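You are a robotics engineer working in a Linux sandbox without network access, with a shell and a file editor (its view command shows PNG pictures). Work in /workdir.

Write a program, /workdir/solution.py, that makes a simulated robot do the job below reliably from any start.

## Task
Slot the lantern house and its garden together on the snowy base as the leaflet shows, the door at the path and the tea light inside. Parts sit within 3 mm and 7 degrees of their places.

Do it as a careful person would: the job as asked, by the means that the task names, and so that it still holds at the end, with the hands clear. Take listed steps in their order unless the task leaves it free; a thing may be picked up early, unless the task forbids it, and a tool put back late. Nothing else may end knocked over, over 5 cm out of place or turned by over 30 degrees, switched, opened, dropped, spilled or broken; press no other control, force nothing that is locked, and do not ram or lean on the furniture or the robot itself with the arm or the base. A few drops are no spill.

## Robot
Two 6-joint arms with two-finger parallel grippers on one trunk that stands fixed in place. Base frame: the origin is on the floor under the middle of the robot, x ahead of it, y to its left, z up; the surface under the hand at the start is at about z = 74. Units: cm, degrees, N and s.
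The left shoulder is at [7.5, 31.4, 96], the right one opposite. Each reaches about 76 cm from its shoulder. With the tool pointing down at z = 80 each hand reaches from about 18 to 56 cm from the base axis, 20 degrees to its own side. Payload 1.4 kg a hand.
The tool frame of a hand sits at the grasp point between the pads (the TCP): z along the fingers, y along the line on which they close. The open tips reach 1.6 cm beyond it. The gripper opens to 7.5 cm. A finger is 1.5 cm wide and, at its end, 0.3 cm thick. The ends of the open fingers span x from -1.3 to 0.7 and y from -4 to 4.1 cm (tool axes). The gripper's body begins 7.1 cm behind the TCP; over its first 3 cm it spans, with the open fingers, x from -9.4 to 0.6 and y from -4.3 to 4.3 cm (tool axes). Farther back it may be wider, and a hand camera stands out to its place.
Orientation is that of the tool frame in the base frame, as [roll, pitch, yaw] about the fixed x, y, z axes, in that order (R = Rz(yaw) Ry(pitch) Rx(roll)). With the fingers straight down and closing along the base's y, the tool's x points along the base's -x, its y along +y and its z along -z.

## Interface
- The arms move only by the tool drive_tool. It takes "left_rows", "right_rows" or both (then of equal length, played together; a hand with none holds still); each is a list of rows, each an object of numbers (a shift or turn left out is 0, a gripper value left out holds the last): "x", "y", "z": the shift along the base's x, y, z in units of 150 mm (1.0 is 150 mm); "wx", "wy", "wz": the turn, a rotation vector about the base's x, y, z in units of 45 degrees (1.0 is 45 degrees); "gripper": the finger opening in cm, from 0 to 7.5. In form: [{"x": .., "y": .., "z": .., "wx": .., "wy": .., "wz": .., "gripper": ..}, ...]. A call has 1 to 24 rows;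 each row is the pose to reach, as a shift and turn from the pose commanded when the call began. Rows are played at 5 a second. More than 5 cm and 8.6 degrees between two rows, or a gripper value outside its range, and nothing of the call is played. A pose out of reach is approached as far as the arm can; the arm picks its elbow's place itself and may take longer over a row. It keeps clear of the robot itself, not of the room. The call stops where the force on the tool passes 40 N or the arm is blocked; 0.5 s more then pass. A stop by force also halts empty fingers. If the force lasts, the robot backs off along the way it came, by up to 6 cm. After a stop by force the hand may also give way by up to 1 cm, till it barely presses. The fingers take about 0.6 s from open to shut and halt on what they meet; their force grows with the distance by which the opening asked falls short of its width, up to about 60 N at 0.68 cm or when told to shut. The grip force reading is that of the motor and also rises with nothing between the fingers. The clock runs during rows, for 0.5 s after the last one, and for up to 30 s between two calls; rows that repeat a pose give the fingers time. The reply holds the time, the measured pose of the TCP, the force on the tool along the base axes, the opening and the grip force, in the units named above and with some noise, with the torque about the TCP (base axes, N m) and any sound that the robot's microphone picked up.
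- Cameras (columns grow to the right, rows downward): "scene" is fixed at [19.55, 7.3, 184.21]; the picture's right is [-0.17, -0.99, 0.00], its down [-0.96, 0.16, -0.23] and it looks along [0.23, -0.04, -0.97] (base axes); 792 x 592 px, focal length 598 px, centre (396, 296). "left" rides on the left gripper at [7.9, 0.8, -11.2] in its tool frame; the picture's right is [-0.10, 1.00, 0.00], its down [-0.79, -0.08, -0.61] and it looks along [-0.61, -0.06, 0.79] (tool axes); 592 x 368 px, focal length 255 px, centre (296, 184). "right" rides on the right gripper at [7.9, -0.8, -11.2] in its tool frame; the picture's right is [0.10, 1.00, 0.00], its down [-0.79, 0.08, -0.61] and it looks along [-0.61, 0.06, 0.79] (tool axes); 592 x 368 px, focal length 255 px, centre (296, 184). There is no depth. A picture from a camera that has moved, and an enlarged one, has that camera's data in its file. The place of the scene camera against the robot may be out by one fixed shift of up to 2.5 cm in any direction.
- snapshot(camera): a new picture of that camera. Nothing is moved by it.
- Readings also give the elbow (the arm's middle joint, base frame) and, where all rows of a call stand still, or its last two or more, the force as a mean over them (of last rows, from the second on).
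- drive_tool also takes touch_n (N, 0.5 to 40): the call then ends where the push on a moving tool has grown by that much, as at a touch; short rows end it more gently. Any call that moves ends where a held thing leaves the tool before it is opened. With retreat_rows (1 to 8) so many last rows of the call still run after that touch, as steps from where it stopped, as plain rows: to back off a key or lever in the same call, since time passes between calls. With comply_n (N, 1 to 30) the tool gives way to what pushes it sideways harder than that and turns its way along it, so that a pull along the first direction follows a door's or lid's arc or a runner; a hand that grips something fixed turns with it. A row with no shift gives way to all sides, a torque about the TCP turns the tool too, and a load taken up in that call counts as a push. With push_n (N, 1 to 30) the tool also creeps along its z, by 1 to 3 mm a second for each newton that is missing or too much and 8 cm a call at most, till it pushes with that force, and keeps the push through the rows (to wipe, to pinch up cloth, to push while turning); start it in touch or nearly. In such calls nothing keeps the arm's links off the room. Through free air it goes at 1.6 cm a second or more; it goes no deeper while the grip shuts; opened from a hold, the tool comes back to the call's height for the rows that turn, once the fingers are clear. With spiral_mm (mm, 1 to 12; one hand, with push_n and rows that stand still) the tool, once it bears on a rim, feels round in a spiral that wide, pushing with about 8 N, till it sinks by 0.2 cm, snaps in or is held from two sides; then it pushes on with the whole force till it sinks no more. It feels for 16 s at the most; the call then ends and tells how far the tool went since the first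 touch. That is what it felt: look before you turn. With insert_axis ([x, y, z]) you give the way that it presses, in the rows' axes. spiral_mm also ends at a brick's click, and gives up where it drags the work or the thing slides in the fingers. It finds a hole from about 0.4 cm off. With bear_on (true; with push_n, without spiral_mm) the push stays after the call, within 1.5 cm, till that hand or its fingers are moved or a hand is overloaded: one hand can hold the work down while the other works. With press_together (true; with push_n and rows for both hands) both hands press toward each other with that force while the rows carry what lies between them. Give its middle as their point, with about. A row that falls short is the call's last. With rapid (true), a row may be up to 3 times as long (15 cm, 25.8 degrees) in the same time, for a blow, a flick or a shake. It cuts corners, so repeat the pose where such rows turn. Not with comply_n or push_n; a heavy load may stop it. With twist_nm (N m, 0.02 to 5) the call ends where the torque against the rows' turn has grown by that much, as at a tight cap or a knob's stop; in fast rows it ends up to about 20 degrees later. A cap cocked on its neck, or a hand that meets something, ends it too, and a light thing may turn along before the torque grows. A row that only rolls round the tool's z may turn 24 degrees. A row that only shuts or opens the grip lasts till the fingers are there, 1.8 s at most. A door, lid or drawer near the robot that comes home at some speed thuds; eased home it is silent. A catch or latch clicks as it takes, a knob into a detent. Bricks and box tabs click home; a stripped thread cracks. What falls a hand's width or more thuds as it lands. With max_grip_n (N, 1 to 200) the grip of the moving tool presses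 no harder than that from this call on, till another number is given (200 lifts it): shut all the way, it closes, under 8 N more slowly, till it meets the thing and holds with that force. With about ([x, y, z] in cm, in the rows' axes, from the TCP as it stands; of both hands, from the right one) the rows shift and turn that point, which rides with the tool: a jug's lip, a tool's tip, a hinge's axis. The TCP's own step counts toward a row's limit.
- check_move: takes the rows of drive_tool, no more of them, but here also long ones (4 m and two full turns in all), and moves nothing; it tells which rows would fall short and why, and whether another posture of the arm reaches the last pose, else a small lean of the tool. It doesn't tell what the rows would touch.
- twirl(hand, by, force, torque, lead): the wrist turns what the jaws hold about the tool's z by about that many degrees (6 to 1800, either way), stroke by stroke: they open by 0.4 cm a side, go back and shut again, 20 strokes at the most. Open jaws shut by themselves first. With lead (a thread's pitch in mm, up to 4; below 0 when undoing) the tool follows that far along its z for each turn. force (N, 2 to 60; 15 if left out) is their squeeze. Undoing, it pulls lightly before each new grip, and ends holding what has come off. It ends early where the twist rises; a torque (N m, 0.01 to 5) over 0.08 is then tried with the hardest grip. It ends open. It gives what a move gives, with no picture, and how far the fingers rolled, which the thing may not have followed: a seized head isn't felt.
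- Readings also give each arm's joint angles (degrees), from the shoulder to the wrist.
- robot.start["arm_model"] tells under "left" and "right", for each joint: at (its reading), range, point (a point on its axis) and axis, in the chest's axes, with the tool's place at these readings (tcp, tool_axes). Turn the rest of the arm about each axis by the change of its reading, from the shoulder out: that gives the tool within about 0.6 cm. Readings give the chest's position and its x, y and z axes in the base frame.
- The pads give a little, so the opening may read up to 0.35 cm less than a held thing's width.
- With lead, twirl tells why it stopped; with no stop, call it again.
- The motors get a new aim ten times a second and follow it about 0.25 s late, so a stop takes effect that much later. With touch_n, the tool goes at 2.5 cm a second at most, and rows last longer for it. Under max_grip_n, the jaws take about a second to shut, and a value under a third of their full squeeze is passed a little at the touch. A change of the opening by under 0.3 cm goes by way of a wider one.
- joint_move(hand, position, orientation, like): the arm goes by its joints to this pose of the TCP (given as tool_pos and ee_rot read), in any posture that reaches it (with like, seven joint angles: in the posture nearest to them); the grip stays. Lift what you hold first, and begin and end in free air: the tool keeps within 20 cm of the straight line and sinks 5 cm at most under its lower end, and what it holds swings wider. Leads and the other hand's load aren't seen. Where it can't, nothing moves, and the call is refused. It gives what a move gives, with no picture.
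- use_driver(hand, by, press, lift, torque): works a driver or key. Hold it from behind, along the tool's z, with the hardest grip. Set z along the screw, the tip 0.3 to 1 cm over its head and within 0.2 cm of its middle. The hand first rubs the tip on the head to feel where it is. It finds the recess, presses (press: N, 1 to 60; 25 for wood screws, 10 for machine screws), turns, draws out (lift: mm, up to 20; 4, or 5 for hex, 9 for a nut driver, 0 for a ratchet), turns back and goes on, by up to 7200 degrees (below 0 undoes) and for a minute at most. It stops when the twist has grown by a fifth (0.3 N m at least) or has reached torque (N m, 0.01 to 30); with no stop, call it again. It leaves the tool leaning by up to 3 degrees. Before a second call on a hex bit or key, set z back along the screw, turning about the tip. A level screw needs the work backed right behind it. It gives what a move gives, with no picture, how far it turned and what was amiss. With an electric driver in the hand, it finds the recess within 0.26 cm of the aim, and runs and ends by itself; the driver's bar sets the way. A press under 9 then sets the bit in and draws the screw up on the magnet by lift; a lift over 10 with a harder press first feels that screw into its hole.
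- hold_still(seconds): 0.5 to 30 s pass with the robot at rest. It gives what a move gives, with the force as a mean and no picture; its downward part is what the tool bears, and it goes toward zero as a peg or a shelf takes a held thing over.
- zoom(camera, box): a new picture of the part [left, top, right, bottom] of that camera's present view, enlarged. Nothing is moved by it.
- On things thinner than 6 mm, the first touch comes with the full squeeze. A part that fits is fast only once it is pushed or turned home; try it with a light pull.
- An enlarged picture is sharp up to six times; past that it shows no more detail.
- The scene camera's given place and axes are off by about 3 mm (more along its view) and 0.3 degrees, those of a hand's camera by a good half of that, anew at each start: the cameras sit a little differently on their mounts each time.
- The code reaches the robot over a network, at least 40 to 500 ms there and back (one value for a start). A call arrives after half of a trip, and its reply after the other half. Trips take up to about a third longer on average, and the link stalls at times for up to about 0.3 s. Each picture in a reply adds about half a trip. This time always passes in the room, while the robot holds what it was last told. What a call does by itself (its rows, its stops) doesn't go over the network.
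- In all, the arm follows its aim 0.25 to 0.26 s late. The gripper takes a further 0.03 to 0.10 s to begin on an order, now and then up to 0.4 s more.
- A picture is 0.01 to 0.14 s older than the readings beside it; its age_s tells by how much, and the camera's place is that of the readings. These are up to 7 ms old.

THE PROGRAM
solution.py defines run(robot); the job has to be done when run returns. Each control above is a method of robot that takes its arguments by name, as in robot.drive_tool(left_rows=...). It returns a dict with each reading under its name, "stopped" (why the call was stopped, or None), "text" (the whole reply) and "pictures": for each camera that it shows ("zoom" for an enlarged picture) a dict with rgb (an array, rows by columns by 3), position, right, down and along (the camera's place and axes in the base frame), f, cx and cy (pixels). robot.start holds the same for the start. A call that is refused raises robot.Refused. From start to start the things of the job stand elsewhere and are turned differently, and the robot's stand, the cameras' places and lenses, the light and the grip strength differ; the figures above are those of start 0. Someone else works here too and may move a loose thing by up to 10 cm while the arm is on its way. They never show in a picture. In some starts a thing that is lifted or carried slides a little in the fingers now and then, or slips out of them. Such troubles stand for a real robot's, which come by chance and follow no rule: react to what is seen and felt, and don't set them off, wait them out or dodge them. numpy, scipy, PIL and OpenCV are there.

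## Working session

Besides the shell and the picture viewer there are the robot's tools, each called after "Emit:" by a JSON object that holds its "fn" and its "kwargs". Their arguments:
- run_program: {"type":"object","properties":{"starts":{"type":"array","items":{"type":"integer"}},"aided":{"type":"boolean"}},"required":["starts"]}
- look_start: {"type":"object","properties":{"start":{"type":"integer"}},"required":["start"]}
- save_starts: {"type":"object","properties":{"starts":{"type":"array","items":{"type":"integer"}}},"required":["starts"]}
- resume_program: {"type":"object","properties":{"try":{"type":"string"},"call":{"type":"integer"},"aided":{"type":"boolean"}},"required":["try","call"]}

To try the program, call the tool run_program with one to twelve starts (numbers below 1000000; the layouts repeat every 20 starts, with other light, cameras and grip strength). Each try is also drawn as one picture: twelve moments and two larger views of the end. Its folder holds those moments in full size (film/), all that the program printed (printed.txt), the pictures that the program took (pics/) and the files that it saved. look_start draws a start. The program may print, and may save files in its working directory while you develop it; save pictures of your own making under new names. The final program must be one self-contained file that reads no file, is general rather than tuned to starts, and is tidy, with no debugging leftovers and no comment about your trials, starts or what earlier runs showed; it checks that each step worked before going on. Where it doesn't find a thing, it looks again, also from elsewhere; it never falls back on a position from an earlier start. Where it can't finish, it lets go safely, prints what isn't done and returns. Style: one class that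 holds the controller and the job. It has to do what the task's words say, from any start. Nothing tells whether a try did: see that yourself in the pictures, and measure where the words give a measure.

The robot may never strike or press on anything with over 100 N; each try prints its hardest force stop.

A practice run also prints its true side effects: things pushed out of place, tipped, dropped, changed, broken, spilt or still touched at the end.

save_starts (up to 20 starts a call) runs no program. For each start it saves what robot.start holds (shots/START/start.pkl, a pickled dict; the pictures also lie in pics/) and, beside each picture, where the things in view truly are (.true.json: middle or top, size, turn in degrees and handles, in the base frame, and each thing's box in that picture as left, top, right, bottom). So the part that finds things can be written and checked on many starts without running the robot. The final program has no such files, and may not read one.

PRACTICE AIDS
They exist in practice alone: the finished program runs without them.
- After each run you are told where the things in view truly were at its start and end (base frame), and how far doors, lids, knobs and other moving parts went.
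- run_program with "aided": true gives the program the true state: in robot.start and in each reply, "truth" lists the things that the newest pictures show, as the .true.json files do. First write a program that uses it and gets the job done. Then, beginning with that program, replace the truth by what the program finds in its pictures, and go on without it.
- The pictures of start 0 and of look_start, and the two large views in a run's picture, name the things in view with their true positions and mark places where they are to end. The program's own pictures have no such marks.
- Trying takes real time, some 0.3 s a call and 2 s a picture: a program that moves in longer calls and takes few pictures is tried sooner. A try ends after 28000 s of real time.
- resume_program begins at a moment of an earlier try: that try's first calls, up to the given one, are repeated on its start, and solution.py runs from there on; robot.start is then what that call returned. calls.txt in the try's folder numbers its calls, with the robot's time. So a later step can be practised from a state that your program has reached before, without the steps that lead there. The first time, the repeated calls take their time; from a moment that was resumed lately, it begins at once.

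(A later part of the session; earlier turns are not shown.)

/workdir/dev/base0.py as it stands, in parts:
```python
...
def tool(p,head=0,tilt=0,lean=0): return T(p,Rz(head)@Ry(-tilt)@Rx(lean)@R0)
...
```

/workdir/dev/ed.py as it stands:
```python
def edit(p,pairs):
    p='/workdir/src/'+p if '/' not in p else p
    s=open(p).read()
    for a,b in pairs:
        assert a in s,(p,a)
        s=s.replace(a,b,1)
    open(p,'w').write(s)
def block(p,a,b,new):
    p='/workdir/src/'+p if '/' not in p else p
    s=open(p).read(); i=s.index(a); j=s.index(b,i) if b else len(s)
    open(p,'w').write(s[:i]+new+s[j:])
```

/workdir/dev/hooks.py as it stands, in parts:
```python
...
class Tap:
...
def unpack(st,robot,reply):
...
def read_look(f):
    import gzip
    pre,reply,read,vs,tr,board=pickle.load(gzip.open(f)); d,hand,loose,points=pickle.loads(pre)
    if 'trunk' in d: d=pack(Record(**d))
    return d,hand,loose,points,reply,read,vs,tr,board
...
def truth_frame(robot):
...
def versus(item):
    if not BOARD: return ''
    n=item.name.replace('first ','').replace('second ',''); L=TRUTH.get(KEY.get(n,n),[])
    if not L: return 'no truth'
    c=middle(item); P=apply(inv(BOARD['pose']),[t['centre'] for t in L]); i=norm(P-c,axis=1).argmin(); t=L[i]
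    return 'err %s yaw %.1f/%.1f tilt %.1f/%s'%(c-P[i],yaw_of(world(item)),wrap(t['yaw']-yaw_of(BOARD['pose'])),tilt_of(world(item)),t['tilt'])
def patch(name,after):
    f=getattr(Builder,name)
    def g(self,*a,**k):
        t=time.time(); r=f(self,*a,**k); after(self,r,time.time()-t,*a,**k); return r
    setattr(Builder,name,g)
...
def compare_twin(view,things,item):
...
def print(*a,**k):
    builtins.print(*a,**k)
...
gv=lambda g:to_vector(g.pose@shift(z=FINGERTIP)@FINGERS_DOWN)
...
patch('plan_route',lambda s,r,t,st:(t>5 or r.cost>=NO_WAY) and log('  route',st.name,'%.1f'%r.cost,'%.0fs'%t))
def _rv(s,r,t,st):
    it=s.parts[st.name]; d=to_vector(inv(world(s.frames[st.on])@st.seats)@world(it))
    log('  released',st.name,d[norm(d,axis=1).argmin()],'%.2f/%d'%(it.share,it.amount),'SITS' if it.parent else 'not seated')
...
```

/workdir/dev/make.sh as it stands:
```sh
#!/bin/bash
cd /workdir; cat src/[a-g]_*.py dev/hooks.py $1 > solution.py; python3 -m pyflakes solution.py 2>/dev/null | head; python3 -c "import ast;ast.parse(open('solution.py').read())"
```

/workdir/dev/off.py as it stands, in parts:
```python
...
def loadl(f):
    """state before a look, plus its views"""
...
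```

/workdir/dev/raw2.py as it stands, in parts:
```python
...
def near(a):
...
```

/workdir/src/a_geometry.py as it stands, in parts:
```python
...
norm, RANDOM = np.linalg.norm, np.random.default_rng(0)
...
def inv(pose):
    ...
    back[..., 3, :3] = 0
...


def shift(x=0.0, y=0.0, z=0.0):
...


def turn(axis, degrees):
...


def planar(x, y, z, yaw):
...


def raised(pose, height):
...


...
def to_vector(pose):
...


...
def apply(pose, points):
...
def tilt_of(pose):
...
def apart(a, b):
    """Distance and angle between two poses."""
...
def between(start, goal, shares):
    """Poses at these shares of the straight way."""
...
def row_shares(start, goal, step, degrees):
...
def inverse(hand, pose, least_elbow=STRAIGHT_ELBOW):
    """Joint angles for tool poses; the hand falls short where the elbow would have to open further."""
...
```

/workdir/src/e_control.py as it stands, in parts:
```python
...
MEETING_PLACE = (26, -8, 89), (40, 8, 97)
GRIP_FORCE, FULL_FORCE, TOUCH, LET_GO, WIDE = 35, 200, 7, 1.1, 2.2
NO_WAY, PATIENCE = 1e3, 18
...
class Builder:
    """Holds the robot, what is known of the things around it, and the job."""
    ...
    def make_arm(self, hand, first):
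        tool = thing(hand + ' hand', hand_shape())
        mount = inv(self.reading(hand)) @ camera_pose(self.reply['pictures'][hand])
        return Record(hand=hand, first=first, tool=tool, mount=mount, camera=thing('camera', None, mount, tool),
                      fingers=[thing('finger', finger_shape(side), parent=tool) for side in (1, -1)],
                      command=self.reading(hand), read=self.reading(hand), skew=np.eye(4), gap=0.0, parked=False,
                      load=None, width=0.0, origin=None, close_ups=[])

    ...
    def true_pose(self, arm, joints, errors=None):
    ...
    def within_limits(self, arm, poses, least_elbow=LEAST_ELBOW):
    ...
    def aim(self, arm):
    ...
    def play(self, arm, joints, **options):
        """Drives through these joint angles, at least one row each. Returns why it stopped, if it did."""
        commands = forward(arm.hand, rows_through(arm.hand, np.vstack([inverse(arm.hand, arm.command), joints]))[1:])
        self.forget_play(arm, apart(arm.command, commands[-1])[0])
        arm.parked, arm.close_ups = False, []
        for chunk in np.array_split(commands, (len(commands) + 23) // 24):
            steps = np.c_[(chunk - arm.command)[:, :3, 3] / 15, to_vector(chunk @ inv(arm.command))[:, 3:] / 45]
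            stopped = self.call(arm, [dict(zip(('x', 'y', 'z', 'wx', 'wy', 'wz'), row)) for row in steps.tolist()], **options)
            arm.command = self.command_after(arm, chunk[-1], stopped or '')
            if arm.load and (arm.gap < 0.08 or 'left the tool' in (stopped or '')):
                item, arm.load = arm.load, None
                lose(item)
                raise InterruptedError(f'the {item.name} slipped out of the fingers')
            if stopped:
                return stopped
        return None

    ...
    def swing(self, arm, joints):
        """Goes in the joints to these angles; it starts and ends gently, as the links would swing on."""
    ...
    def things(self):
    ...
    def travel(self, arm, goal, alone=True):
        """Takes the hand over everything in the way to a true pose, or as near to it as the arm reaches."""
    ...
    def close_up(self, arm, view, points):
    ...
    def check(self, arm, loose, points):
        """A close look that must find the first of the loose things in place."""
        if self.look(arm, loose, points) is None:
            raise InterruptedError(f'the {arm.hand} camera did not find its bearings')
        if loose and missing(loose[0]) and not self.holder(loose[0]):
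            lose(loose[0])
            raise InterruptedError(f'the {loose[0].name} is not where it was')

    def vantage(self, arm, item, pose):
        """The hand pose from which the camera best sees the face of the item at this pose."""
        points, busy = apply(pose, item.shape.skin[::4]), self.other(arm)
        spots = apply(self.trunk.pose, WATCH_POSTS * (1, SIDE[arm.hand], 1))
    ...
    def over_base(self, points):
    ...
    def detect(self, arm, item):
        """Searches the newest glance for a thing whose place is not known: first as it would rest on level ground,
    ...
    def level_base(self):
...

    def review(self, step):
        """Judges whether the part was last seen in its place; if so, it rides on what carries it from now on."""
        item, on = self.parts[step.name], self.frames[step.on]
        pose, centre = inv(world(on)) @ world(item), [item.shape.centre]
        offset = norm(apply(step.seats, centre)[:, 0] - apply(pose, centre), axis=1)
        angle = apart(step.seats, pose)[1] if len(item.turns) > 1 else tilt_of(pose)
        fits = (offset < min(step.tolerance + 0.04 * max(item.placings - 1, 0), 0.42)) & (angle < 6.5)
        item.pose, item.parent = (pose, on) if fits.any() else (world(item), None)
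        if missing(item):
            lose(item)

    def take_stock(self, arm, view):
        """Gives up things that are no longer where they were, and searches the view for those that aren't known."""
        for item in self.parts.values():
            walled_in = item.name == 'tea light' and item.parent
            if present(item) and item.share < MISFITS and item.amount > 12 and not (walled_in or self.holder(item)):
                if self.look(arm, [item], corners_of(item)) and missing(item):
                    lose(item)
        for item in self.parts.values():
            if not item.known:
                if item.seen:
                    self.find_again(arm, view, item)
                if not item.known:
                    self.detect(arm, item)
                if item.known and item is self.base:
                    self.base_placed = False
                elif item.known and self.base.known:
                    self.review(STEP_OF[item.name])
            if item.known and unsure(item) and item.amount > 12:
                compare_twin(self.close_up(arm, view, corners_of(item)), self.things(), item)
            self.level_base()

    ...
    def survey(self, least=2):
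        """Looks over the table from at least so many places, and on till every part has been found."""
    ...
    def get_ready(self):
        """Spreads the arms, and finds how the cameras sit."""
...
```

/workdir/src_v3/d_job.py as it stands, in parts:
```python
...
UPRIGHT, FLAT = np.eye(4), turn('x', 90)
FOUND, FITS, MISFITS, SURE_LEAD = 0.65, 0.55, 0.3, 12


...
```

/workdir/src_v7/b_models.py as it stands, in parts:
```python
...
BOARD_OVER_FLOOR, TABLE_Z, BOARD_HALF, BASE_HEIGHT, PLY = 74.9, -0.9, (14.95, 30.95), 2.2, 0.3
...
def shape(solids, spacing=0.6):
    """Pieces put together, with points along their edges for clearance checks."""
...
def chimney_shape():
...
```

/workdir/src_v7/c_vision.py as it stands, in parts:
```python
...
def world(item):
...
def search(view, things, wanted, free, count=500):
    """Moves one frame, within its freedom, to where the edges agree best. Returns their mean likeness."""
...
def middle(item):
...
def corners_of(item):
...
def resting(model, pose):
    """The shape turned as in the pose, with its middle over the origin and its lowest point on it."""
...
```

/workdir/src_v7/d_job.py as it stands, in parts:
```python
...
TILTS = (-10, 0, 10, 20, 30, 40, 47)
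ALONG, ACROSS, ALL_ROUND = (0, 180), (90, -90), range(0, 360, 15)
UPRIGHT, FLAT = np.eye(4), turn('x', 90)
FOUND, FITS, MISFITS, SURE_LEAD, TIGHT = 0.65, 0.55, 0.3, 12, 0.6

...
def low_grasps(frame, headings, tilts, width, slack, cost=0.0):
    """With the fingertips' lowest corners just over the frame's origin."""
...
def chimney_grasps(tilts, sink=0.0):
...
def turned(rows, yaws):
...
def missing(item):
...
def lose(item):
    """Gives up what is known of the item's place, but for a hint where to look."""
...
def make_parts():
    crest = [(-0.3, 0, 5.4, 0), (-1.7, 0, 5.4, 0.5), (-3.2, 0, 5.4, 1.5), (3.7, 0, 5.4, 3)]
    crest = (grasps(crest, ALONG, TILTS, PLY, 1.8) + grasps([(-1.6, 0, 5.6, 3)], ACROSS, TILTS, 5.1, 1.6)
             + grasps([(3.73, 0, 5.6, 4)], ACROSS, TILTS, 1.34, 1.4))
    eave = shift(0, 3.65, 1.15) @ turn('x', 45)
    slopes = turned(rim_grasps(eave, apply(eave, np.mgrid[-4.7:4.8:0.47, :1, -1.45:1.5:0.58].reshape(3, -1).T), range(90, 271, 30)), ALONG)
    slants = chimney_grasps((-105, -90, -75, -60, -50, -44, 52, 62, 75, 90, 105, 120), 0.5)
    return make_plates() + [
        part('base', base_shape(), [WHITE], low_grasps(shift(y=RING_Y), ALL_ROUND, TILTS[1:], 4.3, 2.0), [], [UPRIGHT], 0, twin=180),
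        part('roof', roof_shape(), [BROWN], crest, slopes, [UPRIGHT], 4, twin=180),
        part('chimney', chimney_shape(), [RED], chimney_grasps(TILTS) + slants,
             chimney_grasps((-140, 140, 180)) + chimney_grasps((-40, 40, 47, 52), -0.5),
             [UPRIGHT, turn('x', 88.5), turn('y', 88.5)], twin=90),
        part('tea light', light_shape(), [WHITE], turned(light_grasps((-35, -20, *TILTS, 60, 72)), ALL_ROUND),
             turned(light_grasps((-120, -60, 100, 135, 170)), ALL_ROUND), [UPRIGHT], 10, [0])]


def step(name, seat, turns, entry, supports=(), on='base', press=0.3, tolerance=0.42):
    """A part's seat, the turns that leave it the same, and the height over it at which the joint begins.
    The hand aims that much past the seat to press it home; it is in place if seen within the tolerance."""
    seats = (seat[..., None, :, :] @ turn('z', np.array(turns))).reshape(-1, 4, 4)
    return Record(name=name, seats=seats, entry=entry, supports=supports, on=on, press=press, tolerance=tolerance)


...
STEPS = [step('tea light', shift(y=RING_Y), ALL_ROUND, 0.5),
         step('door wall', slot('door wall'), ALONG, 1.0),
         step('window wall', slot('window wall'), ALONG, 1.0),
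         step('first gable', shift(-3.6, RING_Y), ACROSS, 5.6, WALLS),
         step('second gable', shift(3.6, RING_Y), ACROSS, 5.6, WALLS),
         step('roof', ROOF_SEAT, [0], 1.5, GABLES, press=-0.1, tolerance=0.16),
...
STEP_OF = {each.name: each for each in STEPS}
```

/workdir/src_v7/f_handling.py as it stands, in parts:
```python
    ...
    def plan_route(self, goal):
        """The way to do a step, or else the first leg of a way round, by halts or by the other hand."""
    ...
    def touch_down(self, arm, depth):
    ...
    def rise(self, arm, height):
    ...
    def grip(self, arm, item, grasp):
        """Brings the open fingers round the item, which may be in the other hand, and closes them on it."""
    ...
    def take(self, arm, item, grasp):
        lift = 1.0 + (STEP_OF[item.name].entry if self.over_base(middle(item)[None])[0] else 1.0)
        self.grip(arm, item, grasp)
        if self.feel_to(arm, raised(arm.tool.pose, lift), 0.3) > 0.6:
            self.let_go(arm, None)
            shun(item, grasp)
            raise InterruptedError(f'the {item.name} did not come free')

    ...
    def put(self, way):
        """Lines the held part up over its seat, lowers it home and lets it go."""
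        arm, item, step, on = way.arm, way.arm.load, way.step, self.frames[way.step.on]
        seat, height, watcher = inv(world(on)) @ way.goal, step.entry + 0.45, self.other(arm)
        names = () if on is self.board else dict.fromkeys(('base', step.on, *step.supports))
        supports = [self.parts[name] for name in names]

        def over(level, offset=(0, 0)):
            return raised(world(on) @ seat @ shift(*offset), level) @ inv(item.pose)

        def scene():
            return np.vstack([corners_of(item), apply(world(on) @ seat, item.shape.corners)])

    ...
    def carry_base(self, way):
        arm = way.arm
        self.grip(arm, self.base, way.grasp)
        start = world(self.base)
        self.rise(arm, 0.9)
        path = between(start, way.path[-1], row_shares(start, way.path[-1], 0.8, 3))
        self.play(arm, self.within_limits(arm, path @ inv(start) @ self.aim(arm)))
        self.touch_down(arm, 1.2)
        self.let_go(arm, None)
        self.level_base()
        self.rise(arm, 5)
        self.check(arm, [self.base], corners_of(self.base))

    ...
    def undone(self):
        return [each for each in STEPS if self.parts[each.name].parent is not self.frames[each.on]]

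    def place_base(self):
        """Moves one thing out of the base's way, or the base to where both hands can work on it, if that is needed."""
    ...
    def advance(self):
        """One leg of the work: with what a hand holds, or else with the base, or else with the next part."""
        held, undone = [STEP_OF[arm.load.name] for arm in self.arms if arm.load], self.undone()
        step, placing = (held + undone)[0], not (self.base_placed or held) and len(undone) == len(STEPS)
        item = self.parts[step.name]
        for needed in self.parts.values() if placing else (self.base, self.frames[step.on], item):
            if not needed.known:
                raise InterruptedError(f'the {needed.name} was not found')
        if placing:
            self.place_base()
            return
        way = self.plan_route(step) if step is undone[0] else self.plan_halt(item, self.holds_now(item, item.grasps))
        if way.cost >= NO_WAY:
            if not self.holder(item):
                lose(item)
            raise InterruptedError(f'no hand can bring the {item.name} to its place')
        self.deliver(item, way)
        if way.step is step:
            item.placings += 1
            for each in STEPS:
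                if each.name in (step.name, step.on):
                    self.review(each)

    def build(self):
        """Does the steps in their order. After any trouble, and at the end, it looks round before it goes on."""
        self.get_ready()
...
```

```bash
cd /workdir; export OMP_NUM_THREADS=1; cat > /tmp/q.py <<'E'
import sys,glob; sys.path.insert(0,'/workdir')
from dev.off import *
W={}
for run in sorted(glob.glob('/workdir/runs/027_*')):
    fs=sorted(glob.glob(run+'/l*.pk'),key=lambda f:int(f.split('/l')[-1][:-3]))
    for f in fs:
        d=read_look(f)[0]
        for st in STEPS:
            p=d['parts'][st.name]
            if p['parent']==st.on:
                c=[S.B.parts[st.name].shape.centre] if hasattr(S,'B') else None
                if c is None: loadl(f[9:]); c=[S.B.parts[st.name].shape.centre]
                off=norm(apply(st.seats,c)[:,0]-apply(p['pose'],c),axis=1); ang=apart(st.seats,p['pose'])[1]; i=ang.argmin()
                w=W.setdefault(st.name,{}).setdefault(run[-3:],[0,0]); w[0]=max(w[0],off[i]); w[1]=max(w[1],ang[i])
for n,r in W.items(): print(n,' '.join('%.2f/%.0f'%tuple(v) for v in r.values()))
E
python3 /tmp/q.py; grep -h FINAL runs/027*/log.txt | python3 -c "
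import sys,re,numpy as np
W={}
for l in sys.stdin:
    m=re.search(r'FINAL (.*) \[(.*)\] yaw (\S+) tilt (\S+)',l); W.setdefault(m[1],[]).append('%.2f/%s'%(np.linalg.norm(np.array(m[2].split(),float)),m[4]))
for k,v in W.items(): print('T',k,*v)"
```

```text
tea light 0.10/1 0.16/1 0.05/1 0.11/1 0.10/1 0.10/2 0.11/1 0.09/1 0.02/1 0.11/1 0.07/1 0.07/2
door wall 0.09/1 0.05/0 0.07/1 0.06/1 0.09/1 0.05/1 0.20/3 0.08/1 0.13/0 0.09/1 0.11/0 0.18/1
window wall 0.05/1 0.06/0 0.06/0 0.06/1 0.05/1 0.06/1 0.06/1 0.10/1 0.07/1 0.08/1 0.08/0 0.15/1
first gable 0.09/0 0.09/1 0.08/1 0.04/0 0.13/1 0.07/1 0.06/0 0.07/0 0.03/0 0.11/3 0.06/1 0.11/0
second gable 0.19/2 0.03/0 0.06/0 0.10/1 0.17/1 0.06/0 0.10/0 0.07/1 0.04/1 0.10/1 0.07/1 0.05/0
roof 0.09/0 0.05/1 0.08/0 2.61/39 0.07/1 0.06/0 0.07/1 0.08/0 0.08/0 0.16/1 0.12/1 0.09/1
chimney 0.10/1 0.14/2 0.16/0 0.15/1 0.08/1 0.08/1 0.07/1 0.08/1 0.08/2 0.09/1 0.07/1
first tabbed half 0.12/0 0.14/0 0.09/0 0.10/0 0.11/1 0.11/1 0.19/2 0.15/0 0.16/1 0.07/0
second tabbed half 0.14/1 0.15/1 0.08/0 0.06/1 0.33/5 0.12/0 0.12/0 0.13/2 0.16/1 0.18/1
first pointed half 0.05/0 0.05/0 0.01/0 0.04/0 0.07/0 0.05/0 0.06/1 0.07/0 0.05/0 0.15/1
second pointed half 0.14/0 0.13/1 0.18/1 0.08/0 0.19/2 0.12/0 0.00/0 0.09/0 0.11/0 0.12/1
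snowman 0.15/2 0.17/1 0.09/0 0.17/2 0.24/4 0.13/2 0.14/1 0.16/0 0.18/2 0.15/2
fence 0.08/1 0.05/1 0.13/0 0.14/0 0.08/2 0.10/2 0.06/1 0.10/1 0.10/1 0.14/4
T tea light 0.18/0 0.09/0 0.09/0 0.12/0 0.06/0 0.11/0 0.13/0 0.09/0 0.04/0 0.11/0 0.13/0 0.10/0
T door wall 0.12/1 0.06/1 0.06/0 0.09/0 0.11/0 0.08/0 0.02/0 0.06/0 0.03/0 0.02/0 0.08/0 0.10/0
T window wall 0.14/1 0.10/1 0.04/0 0.13/0 0.08/0 0.11/0 0.02/0 0.05/0 0.04/0 0.02/0 0.03/0 0.10/0
T first gable 0.11/0 0.07/0 0.05/0 0.14/0 0.12/0 0.10/0 0.04/0 0.07/0 0.02/0 0.03/0 0.09/0 0.10/0
T second gable 0.16/0 0.07/0 0.15/0 0.15/0 0.12/0 0.11/0 0.09/0 0.09/0 0.03/0 0.11/0 0.15/0 0.10/0
T roof 0.17/0 0.09/0 0.14/0 83.42/90 0.17/0 0.11/0 0.11/0 0.08/0 0.02/0 0.13/0 0.05/0 0.15/0
T chimney 40.02/88 0.18/0 0.09/0 11.21/180 0.13/0 0.13/0 0.03/0 0.07/0 0.04/0 0.07/0 0.12/0 0.10/0
T first tabbed half 27.50/0 0.04/0 0.09/0 8.79/0 0.16/0 0.12/0 0.03/0 0.06/0 0.09/0 0.05/0 0.08/0 0.00/0
T second tabbed half 17.66/0 0.11/0 0.09/0 23.35/0 0.07/0 0.14/1 0.13/0 0.09/0 0.08/0 0.06/0 0.11/0 0.10/0
T first pointed half 17.83/0 0.04/0 0.09/0 38.52/0 0.08/0 0.12/0 0.07/0 0.06/0 0.10/0 0.05/0 0.16/0 0.00/0
T second pointed half 32.61/0 0.16/0 0.09/0 21.56/0 0.07/0 0.14/0 0.14/1 0.09/0 0.08/0 0.06/0 0.11/0 0.10/0
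T snowman 17.05/0 0.04/0 0.07/0 24.80/0 0.06/0 0.08/0 0.12/0 0.04/0 0.03/0 0.03/0 0.08/0 0.10/0
T fence 26.99/0 0.13/0 0.08/0 28.46/0 0.13/0 0.05/0 0.05/0 0.05/0 0.10/0 0.06/0 0.11/0 0.05/0
```

```bash
cd /workdir; grep -E " c[0-9]+ {8}[a-z ]+ 0\.[0-4][0-9]/([3-9][0-9]|[0-9]{3}) " runs/027_start1{00,01,04,12,13,15,16,17,18,19}/log.txt | tr -s ' ' | cut -c10-150 | head -30
```

```text
start100/log.txt: 562 c160 tea light 0.17/149 [-0.01 0.18 -0.03 -0.5 -0.33 -0.45] err [ 4.63 -7.21 2.98] yaw 62.1/-171.0 tilt 1.9/134
start100/log.txt: 597 c171 tea light 0.07/137 [ 0.02 0.03 0.01 0.26 0.15 -0.12] err [ 4.8 -7.26 3.03] yaw 62.4/-171.0 tilt 2.0/134
start100/log.txt: 601 c173 tea light 0.17/117 [-0.07 0.19 0. -0.04 0.32 0.97] err [ 4.9 -7.71 0.52] yaw 137.3/-171.0 tilt 0.3/134
start100/log.txt: 637 c182 tea light 0.13/61 [-0.27 -0.05 0.02 0.11 0.57 0.49] err [ 4.74 -7.53 3.05] yaw 63.0/-171.0 tilt 2.4/134
start100/log.txt: 641 c184 tea light 0.14/56 [-0. -0.06 0. 0.37 1.24 0.12] err [ 5.04 -7.38 0.53] yaw 136.4/-171.0 tilt 1.3/134
start100/log.txt: 711 c208 tea light 0.34/202 [-0.02 -0.07 -0.1 -1.27 1.2 0.07] err [-0.07 -0.11 0.09] yaw 5.4/7.0 tilt 70.6/71
start100/log.txt: 792 c230 tea light 0.49/97 [ 0.04 0.07 0.03 -0.07 0.12 0.3 ] err [-0.06 -0.09 0.06] yaw 76.2/79.0 tilt 0.2/1
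start100/log.txt:1484 c502 second gable 0.36/107 [ 0. 0.01 0.03 -1.26 1.09 -0.26] err [-0.06 0.09 -0.01] yaw 45.9/46.0 tilt 1.3/0
start100/log.txt:1500 c507 second gable 0.38/106 [-0. 0. 0.03 -0.43 0.27 0.02] err [-0.07 0.13 0.03] yaw 45.9/46.0 tilt 1.8/0
start100/log.txt:1515 c512 second gable 0.41/104 [-0.01 -0.03 0.03 -0.36 0.04 -0.04] err [-0.08 0.12 0.05] yaw 45.9/46.0 tilt 2.1/0
start104/log.txt:1102 c409 chimney 0.04/173 [-0.02 -0.02 0. -0.1 -0.15 -0.16] err [ 9.57 -2.89 -0.06] yaw 139.0/-34.8 tilt 0.7/0
start104/log.txt:1114 c415 chimney 0.06/121 [-0.01 -0. 0. -0.02 -0.06 -0.03] err [ 9.58 -2.89 -0.05] yaw 139.0/-34.8 tilt 0.7/0
start104/log.txt:1969 c791 fence 0.47/229 [ 0.03 0.01 -0.07 -0.01 0.31 0. ] err [ 0.03 -0.03 0.05] yaw 120.7/120.2 tilt 0.3/0
start112/log.txt: 783 c268 second gable 0.47/119 [ 0.08 -0.02 0.09 0.05 -0.19 0.07] err [-0.06 0.07 -0.01] yaw 86.5/86.9 tilt 0.4/0
start112/log.txt: 796 c273 second gable 0.45/124 [ 0. -0.02 -0. 0.08 -0.11 0.02] err [-0.05 0.13 0.03] yaw 86.6/86.9 tilt 0.1/0
start112/log.txt: 813 c278 second gable 0.44/122 [ 0.02 -0.02 0.05 0.05 -0.01 0.07] err [-0.07 0.1 -0.02] yaw 86.9/86.9 tilt 0.1/0
start112/log.txt: 831 c283 second gable 0.45/122 [ 0.01 -0. -0.01 0.03 0.03 0.11] err [-0.16 0.16 0.01] yaw 86.9/86.9 tilt 0.1/0
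start112/log.txt: 846 c288 second gable 0.47/123 [-0.02 -0.02 -0. 0.03 0.16 0.05] err [-0.12 0.15 -0. ] yaw 86.6/86.9 tilt 0.1/0
start113/log.txt:1015 c374 roof 0.07/373 [ 0.27 0.49 0.02 3.19 -1.67 1.38] err [4.85 4.7 0.46] yaw -90.7/-91.0 tilt 5.8/0
start115/log.txt:1023 c339 second gable 0.49/147 [ 0.03 0. 0.01 -0. -0.02 0.13] err [-0.01 0.06 0.01] yaw 60.1/60.0 tilt 0.1/0
start115/log.txt:1721 c643 second tabbed half 0.00/30 [ 0.69 2.26 0.01 0.01 0.11 -0.36] err [-1.73 -1.61 -0.02] yaw 149.7/150.0 tilt 0.2/0
start116/log.txt:1049 c351 second gable 0.45/89 [ 0. -0.01 -0.03 -0.22 0.03 -0.04] err [ 0.05 0.01 -0.02] yaw 94.3/94.0 tilt 0.3/0
start116/log.txt:1063 c356 second gable 0.39/74 [ 0. 0. -0. 0.13 0.06 0.17] err [ 0.06 0.01 -0.02] yaw 94.5/94.0 tilt 0.3/0
start117/log.txt:1257 c443 first gable 0.35/100 [ 0.03 -0.04 -0.01 0.87 1.05 0.22] err [ 0.02 -0.08 -0.05] yaw 1.0/0.6 tilt 1.3/0
start117/log.txt:1272 c448 first gable 0.40/107 [-0.03 -0.01 0.03 0.27 0.45 0.35] err [ 0.03 -0.11 -0.03] yaw 1.3/0.6 tilt 1.8/0
start117/log.txt:1285 c453 first gable 0.36/108 [-0. 0.01 -0. 0.07 0.02 0.17] err [ 0.03 -0.11 -0.03] yaw 1.5/0.6 tilt 1.9/0
start117/log.txt:1299 c458 first gable 0.44/104 [-0.03 0.02 -0.03 -0.54 0.1 0.37] err [-0. -0.05 -0.06] yaw 1.9/0.6 tilt 1.7/0
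start117/log.txt:1314 c463 first gable 0.42/107 [-0. -0.03 -0.01 -0.21 0.25 0.31] err [ 0.02 -0.06 -0.07] yaw 2.2/0.6 tilt 1.9/0
start118/log.txt:1280 c441 roof 0.07/239 [-0.15 0.07 -0.05 0.63 0.14 -3.72] err [-0.45 -0.86 10.86] yaw 4.3/7.0 tilt 6.4/6
start119/log.txt: 779 c260 first gable 0.48/123 [ 0.13 -0.02 -0.03 -0.06 -0.44 0.09] err [-0.04 0. -0.02] yaw 90.2/90.0 tilt 0.5/1
```

```bash
cd /workdir; cat > /tmp/e.py <<'E'
import sys; sys.path.insert(0,'/workdir')
from dev.ed import *
block('e_control.py','    def review(self','    def take_stock','''    def seated(self, item):
        return item is not self.base and item.parent is self.frames[STEP_OF[item.name].on]

    def review(self, item, tolerance=LEEWAY):
        """Judges whether the part was last seen in its place; if so, it rides on what carries it from now on."""
        step = STEP_OF[item.name]
        on, centre = self.frames[step.on], [item.shape.centre]
        pose = inv(world(on)) @ world(item)
        offset = norm(apply(step.seats, centre)[:, 0] - apply(pose, centre), axis=1)
        angle = apart(step.seats, pose)[1] if len(item.turns) > 1 else tilt_of(pose)
        fits = ((offset < min(tolerance, LEEWAY)) & (angle < 6.5)).any()
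        item.pose, item.parent = (pose, on) if fits else (world(item), None)
        return fits

''')
edit('e_control.py',[("""                    lose(item)
        for item in self.parts.values():
            if not item.known:""","""                    lose(item)
                elif self.seated(item):
                    self.review(item)
        for item in self.parts.values():
            if not item.known:"""),
("self.review(STEP_OF[item.name])","self.review(item)"),
('''"""A close look that must find the first of the loose things in place."""''','''"""A close look that must find the first of the loose things, and the seated ones still in their places."""'''),
("""is not where it was')
""","""is not where it was')
        for item in loose:
            if self.seated(item) and not self.review(item):
                raise InterruptedError(f'the {item.name} has left its place')
""")])
edit('f_handling.py',[("('base', step.on, *step.supports)","(step.on, 'base', *step.supports)"),
("if self.parts[each.name].parent is not self.frames[each.on]]","if not self.seated(self.parts[each.name])]"),
("""            item.placings += 1
            for each in STEPS:
                if each.name in (step.name, step.on):
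                    self.review(each)
""","""            item.placings += 1
            for each in (self.frames[step.on], item):
                if each is not self.base:
                    self.review(each, STEP_OF[each.name].tolerance + 0.04 * max(each.placings - 1, 0))
                    if missing(each):
                        lose(each)
""")])
edit('d_job.py',[("FOUND, FITS, MISFITS, SURE_LEAD, TIGHT = 0.65, 0.55, 0.3, 12, 0.6","FOUND, FITS, MISFITS, SURE_LEAD = 0.65, 0.55, 0.3, 12\nTIGHT, LEEWAY = 0.6, 0.42"),
("tolerance=0.42)","tolerance=LEEWAY)"),
("105, 120), 0.5)\n","105, 120, 128, 135), 0.5)\n    sides = [turn('x', 88.5), turn('y', 88.5)]\n    ends = turned([grasp for side, headings in zip(sides, (ALONG, ACROSS))\n                   for grasp in low_grasps(inv(resting(chimney_shape(), side)), headings, TILTS[1::2] + (47,), 3.85, 1.8, 4)], ALONG)\n"),
("chimney_grasps((-40, 40, 47, 52), -0.5),\n             [UPRIGHT, turn('x', 88.5), turn('y', 88.5)], twin=90)","chimney_grasps((-40, 40, 47, 52), -0.5) + ends, [UPRIGHT] + sides, twin=90)")])
edit('/workdir/dev/hooks.py',[("""def _rv(s,r,t,st):
    it=s.parts[st.name];""","""def _rv(s,r,t,it,tol=None):
    if r and tol is None: return
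    st=STEP_OF[it.name];""")])
E
python3 /tmp/e.py; bash dev/make.sh; export OMP_NUM_THREADS=1; cat > /tmp/q.py <<'E'
import sys; sys.path.insert(0,'/workdir')
from dev.why import *
b,arm,loose,points,views=loadl(near('027_start100:521')); it=b.parts['chimney']; why(b,it); p0=it.pose; m=middle(it)
for yaw in (0,45,90,135,180):
    it.pose=shift(*m)@turn('z',yaw)@shift(*-m)@p0
    w=b.plan_route(STEP_OF['chimney']); print(yaw,w.cost,*((w.step and w.step.on,gv(w.grasp),w.grasp.width) if w.cost<1000 else ()))
E
python3 /tmp/q.py
cat > dev/run_carry.py <<'E'

def run(robot):
    global TAP
    truth_frame(robot); TAP=Tap(robot); b=Builder(TAP); b.get_ready()
    for n in ('roof','chimney','tea light'): b.parts[n].known=True; b.parts[n].pose=shift(30,-40); b.parts[n].lead=100
    ts=b.take_stock; 
    def ts(arm,view):
        if not b.base.known: b.detect(arm,b.base); compare_twin(b.close_up(arm, view, corners_of(b.base)), b.things(), b.base); b.level_base()
    b.take_stock=ts; b.survey(2)
    d=read_look('/workdir/runs/027_start114/l063.pk'); o=unpack(d[0],None,d[4]); g0=inv(o.base.pose)@o.arms[0].tool.pose
    G=b.base.grasps; grasp=G[apart(g0,G.pose)[1].argmin()]; arm=b.arms[0]; builtins.print(gv(grasp))
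    def note(tag):
        r=TAP.snapshot(camera='left'); T={t['name']:t for t in r['truth']}; r=TAP.snapshot(camera='scene'); T.update({t['name']:t for t in r['truth']})
        builtins.print(tag,'F',b.reply['left_force'],'read-cmd',to_vector(arm.read@inv(arm.command))[3:],(arm.read-arm.command)[:3,3],'z %.2f'%arm.tool.pose[2,3],inverse('left',arm.read),[(n[:5],t['centre'],t['tilt']) for n,t in T.items() if n in('snowy base','door wall')])
    b.grip(arm,b.base,grasp); note('gripped'); start=world(b.base); b.rise(arm,0.9); note('risen')
    goal=planar(-8,0,BASE_HEIGHT,135); path=between(start,goal,row_shares(start,goal,0.8,3))@inv(start)@b.aim(arm)
    for ch in np.array_split(path,3): b.play(arm,b.within_limits(arm,ch)); note('moved')
E
bash dev/make.sh dev/run_carry.py
```

```text
chimney [ 16.39 -26.37   0.1   54.19  86.16  87.34] grasps 512 reachable 14
   [  0.    -0.5    3.35 -96.18 -96.18 -46.91] w 2.2 reach 6.4 gap 0.17 F table
   [  0.    -0.5    3.35 -96.18 -96.18 -46.91] w 2.2 reach 6.4 gap 0.17 F table
   [  0.    -0.5    2.3  -96.18 -96.18 -46.91] w 2.2 reach 1.4 gap 0.15 F table
   [  0.    -0.5    2.3  -96.18 -96.18 -46.91] w 2.2 reach 1.4 gap 0.14 F table
   [   0.     -0.5     3.35 -100.84 -100.84  -41.77] w 2.2 reach 1.5 gap -0.35 H board
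   [   0.     -0.5     3.35 -100.84 -100.84  -41.77] w 2.2 reach 1.5 gap -0.35 H board
0 12.323245999795224 board [  0.    -0.5    2.3  -96.18 -96.18 -46.91] 2.2
   2 c0   route chimney 1000.0 1s
45 1000.0
90 19.278828667678173 board [ -0.38  -0.71   1.98  38.44 102.89 105.62] 3.85
135 16.21848729186543 board [ -0.    -0.5    3.35 -39.04  39.04  83.72] 2.2
180 10.562739377808086 board [ -0.    -0.5    3.35 -39.04  39.04  83.72] 2.2
```

Emit:
{"fn": "run_program", "kwargs": {"starts": [114], "aided": true}}

```text
start 114: the program ran to its end; ended at 81 s after 50 calls; force stops 0; side effects: lantern base is still touched; picture: runs/032_start114/film.png
truly, at the start (base frame, cm): snowy base middle [50.7, 1.9, 76.2], turned 115.0 degrees; battery tea light middle [61.0, 26.7, 76.2], turned -100.0 degrees; door wall middle [32.5, 23.5, 78.2], turned -90.0 degrees; window wall middle [38.0, 23.5, 78.2], turned -90.0 degrees; gable wall middle [35.5, -14.5, 79.5], turned 0.0 degrees; gable wall middle [35.5, -19.7, 79.5], turned 0.0 degrees; folded roof middle [60.3, -26.5, 77.9], turned -15.0 degrees; chimney middle [38.6, -32.5, 75.3], turned -162.0 degrees; tabbed tree half middle [43.5, 28.0, 78.8], turned -90.0 degrees; pointed tree half middle [33.5, -25.2, 79.0], turned 0.0 degrees; tabbed tree half middle [43.5, 19.5, 78.8], turned -90.0 degrees; pointed tree half middle [42.0, -25.2, 79.0], turned 0.0 degrees; picket fence middle [49.5, 27.5, 76.8], turned -90.0 degrees; snowman middle [49.5, 19.0, 78.1], turned -90.0 degrees; teal project board middle [44.5, 2.0, 74.9], turned -90.0 degrees
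truly, at the end (base frame, cm): snowy base middle [37.9, 1.5, 76.8], turned 134.0 degrees; battery tea light middle [60.8, 26.8, 75.7], turned -102.0 degrees; door wall middle [22.3, 26.9, 78.2], turned -92.0 degrees; window wall middle [27.8, 26.7, 78.2], turned -92.0 degrees; gable wall middle [24.4, -11.2, 79.5], turned -2.0 degrees; gable wall middle [24.3, -16.4, 79.5], turned -2.0 degrees; folded roof middle [53.5, -24.3, 77.9], turned 19.0 degrees; chimney middle [38.6, -32.5, 75.3], turned -162.0 degrees; tabbed tree half middle [33.5, 31.0, 78.8], turned -92.0 degrees; pointed tree half middle [22.3, -21.9, 79.0], turned -2.0 degrees; tabbed tree half middle [33.2, 22.5, 78.8], turned -92.0 degrees; pointed tree half middle [30.7, -22.1, 79.0], turned -2.0 degrees; picket fence middle [39.4, 30.3, 76.8], turned -92.0 degrees; snowman middle [39.2, 21.9, 78.1], turned -92.0 degrees; teal project board middle [33.7, 5.0, 74.9], turned -92.0 degrees; lantern house leaflet middle [77.7, 6.0, 87.3], turned -97.0 degrees
[  -0.33    2.31    0.37  -26.1    -6.99 -148.02]
gripped F [-1.8, 2.0, 0.9] read-cmd [-0.51  0.11 -0.17] [-0.14 -0.17  0.07] z 3.97 [35.15 53.36 70.28 34.61 89.19 -1.97] [('snowy', [50.7, 1.9, 76.2], 0), ('door ', [32.5, 23.5, 78.2], 0)]
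risen F [4.7, -2.3, -5.5] read-cmd [ 0.08  1.04 -0.  ] [-0.39  0.21 -0.53] z 4.29 [34.93 53.1  69.82 36.43 89.12 -2.  ] [('snowy', [50.2, 2.2, 76.3], 1), ('door ', [32.5, 23.5, 78.2], 0)]
moved F [8.3, -4.0, -7.1] read-cmd [-1.54 -2.8  -0.01] [ 1.18 -0.52  0.1 ] z 4.89 [38.63 44.94 84.22 26.44 93.73  7.34] [('snowy', [47.4, 1.7, 76.9], 4), ('door ', [30.4, 24.2, 78.2], 0)]
moved F [7.7, -3.6, -8.2] read-cmd [-1.71 -3.14  0.06] [ 1.33 -0.71  0.2 ] z 4.98 [43.03 38.71 95.03 22.59 97.84 17.76] [('snowy', [42.8, 1.6, 77.0], 4), ('door ', [26.4, 25.4, 78.2], 0)]
moved F [7.5, -4.5, -6.3] read-cmd [-1.79 -2.77 -0.23] [ 1.19 -0.85 -0.01] z 4.77 [ 48.06  33.86 103.62  20.92 101.39  28.79] [('snowy', [37.9, 1.5, 76.8], 3), ('door ', [22.3, 26.9, 78.2], 0)]
```

```bash
cd /workdir; cat > /tmp/e.py <<'E'
import sys; sys.path.insert(0,'/workdir')
from dev.ed import *
edit('f_handling.py',[("""        lift = 1.0 + (STEP_OF[item.name].entry if self.over_base(middle(item)[None])[0] else 1.0)
""","""        on_base = item is not self.base and self.over_base(middle(item)[None])[0]
        lift = STEP_OF[item.name].entry + 1 if on_base else LIFT
"""),
("""        arm = way.arm
        self.grip(arm, self.base, way.grasp)
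        start = world(self.base)
        self.rise(arm, 0.9)
        path = between(start, way.path[-1], row_shares(start, way.path[-1], 0.8, 3))
""",'''        """Carries the base by its ring, well clear of the board, which it would else drag along."""
        arm = way.arm
        self.take(arm, self.base, way.grasp)
        start, goal = world(self.base), raised(way.path[-1], LIFT)
        path = between(start, goal, row_shares(start, goal, 0.8, 3))
'''),
("self.touch_down(arm, 1.2)","self.touch_down(arm, LIFT + 1)")])
edit('e_control.py',[("GRIP_FORCE, FULL_FORCE, TOUCH, LET_GO, WIDE = 35, 200, 7, 1.1, 2.2","GRIP_FORCE, FULL_FORCE, TOUCH = 35, 200, 7\nLET_GO, WIDE, LIFT = 1.1, 2.2, 2.0")])
E
python3 /tmp/e.py; cat > dev/run_carry.py <<'E'

def run(robot):
    global TAP
    truth_frame(robot); TAP=Tap(robot); b=Builder(TAP); b.get_ready(); b.survey(4)
    def note(s,r,t,arm,*a,**k):
        if arm.load is b.base or carrying:
            r=TAP.snapshot(camera=arm.hand); T={t['name']:t for t in r['truth']}
            builtins.print(arm.hand,'F',b.reply[arm.hand+'_force'],'lag',(arm.read-arm.command)[:3,3],'z %.2f'%world(b.base)[2,3],[(n[:5],t['centre'],t['tilt']) for n,t in T.items() if n in('snowy base','door wall')])
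    carrying=False; patch('play',note)
    for i in range(4):
        if not b.base_placed: b.place_base()
    builtins.print(to_vector(b.base.pose),versus(b.base))
    def shake(arm,tag):
        get=lambda:cv2.cvtColor(np.asarray(TAP.snapshot(camera=arm.hand)['pictures'][arm.hand]['rgb']),cv2.COLOR_RGB2GRAY).astype(np.float32)[:200]
        ims=[get() for _ in range(2)]; TAP.hold_still(seconds=1.5); ims.append(get())
        w=cv2.createHanningWindow(ims[0].shape[::-1],cv2.CV_32F)
        builtins.print(arm.hand,tag,np.array([cv2.phaseCorrelate(i.copy(),ims[-1].copy(),w)[0][1] for i in ims[:-1]]),end='; ')
    q1=np.array([-0.67,55.28,26.,62.99,90.29,6.89]); q2=np.array([18.59,29.43,42.18,67.98,70.74,-28.91])
    for arm in b.arms:
        b.travel(arm,b.true_pose(arm,q2)); b.swing(arm,q1); shake(arm,'out'); b.swing(arm,q2); shake(arm,'in')
E
bash dev/make.sh dev/run_carry.py
```

```text
(no output)
```

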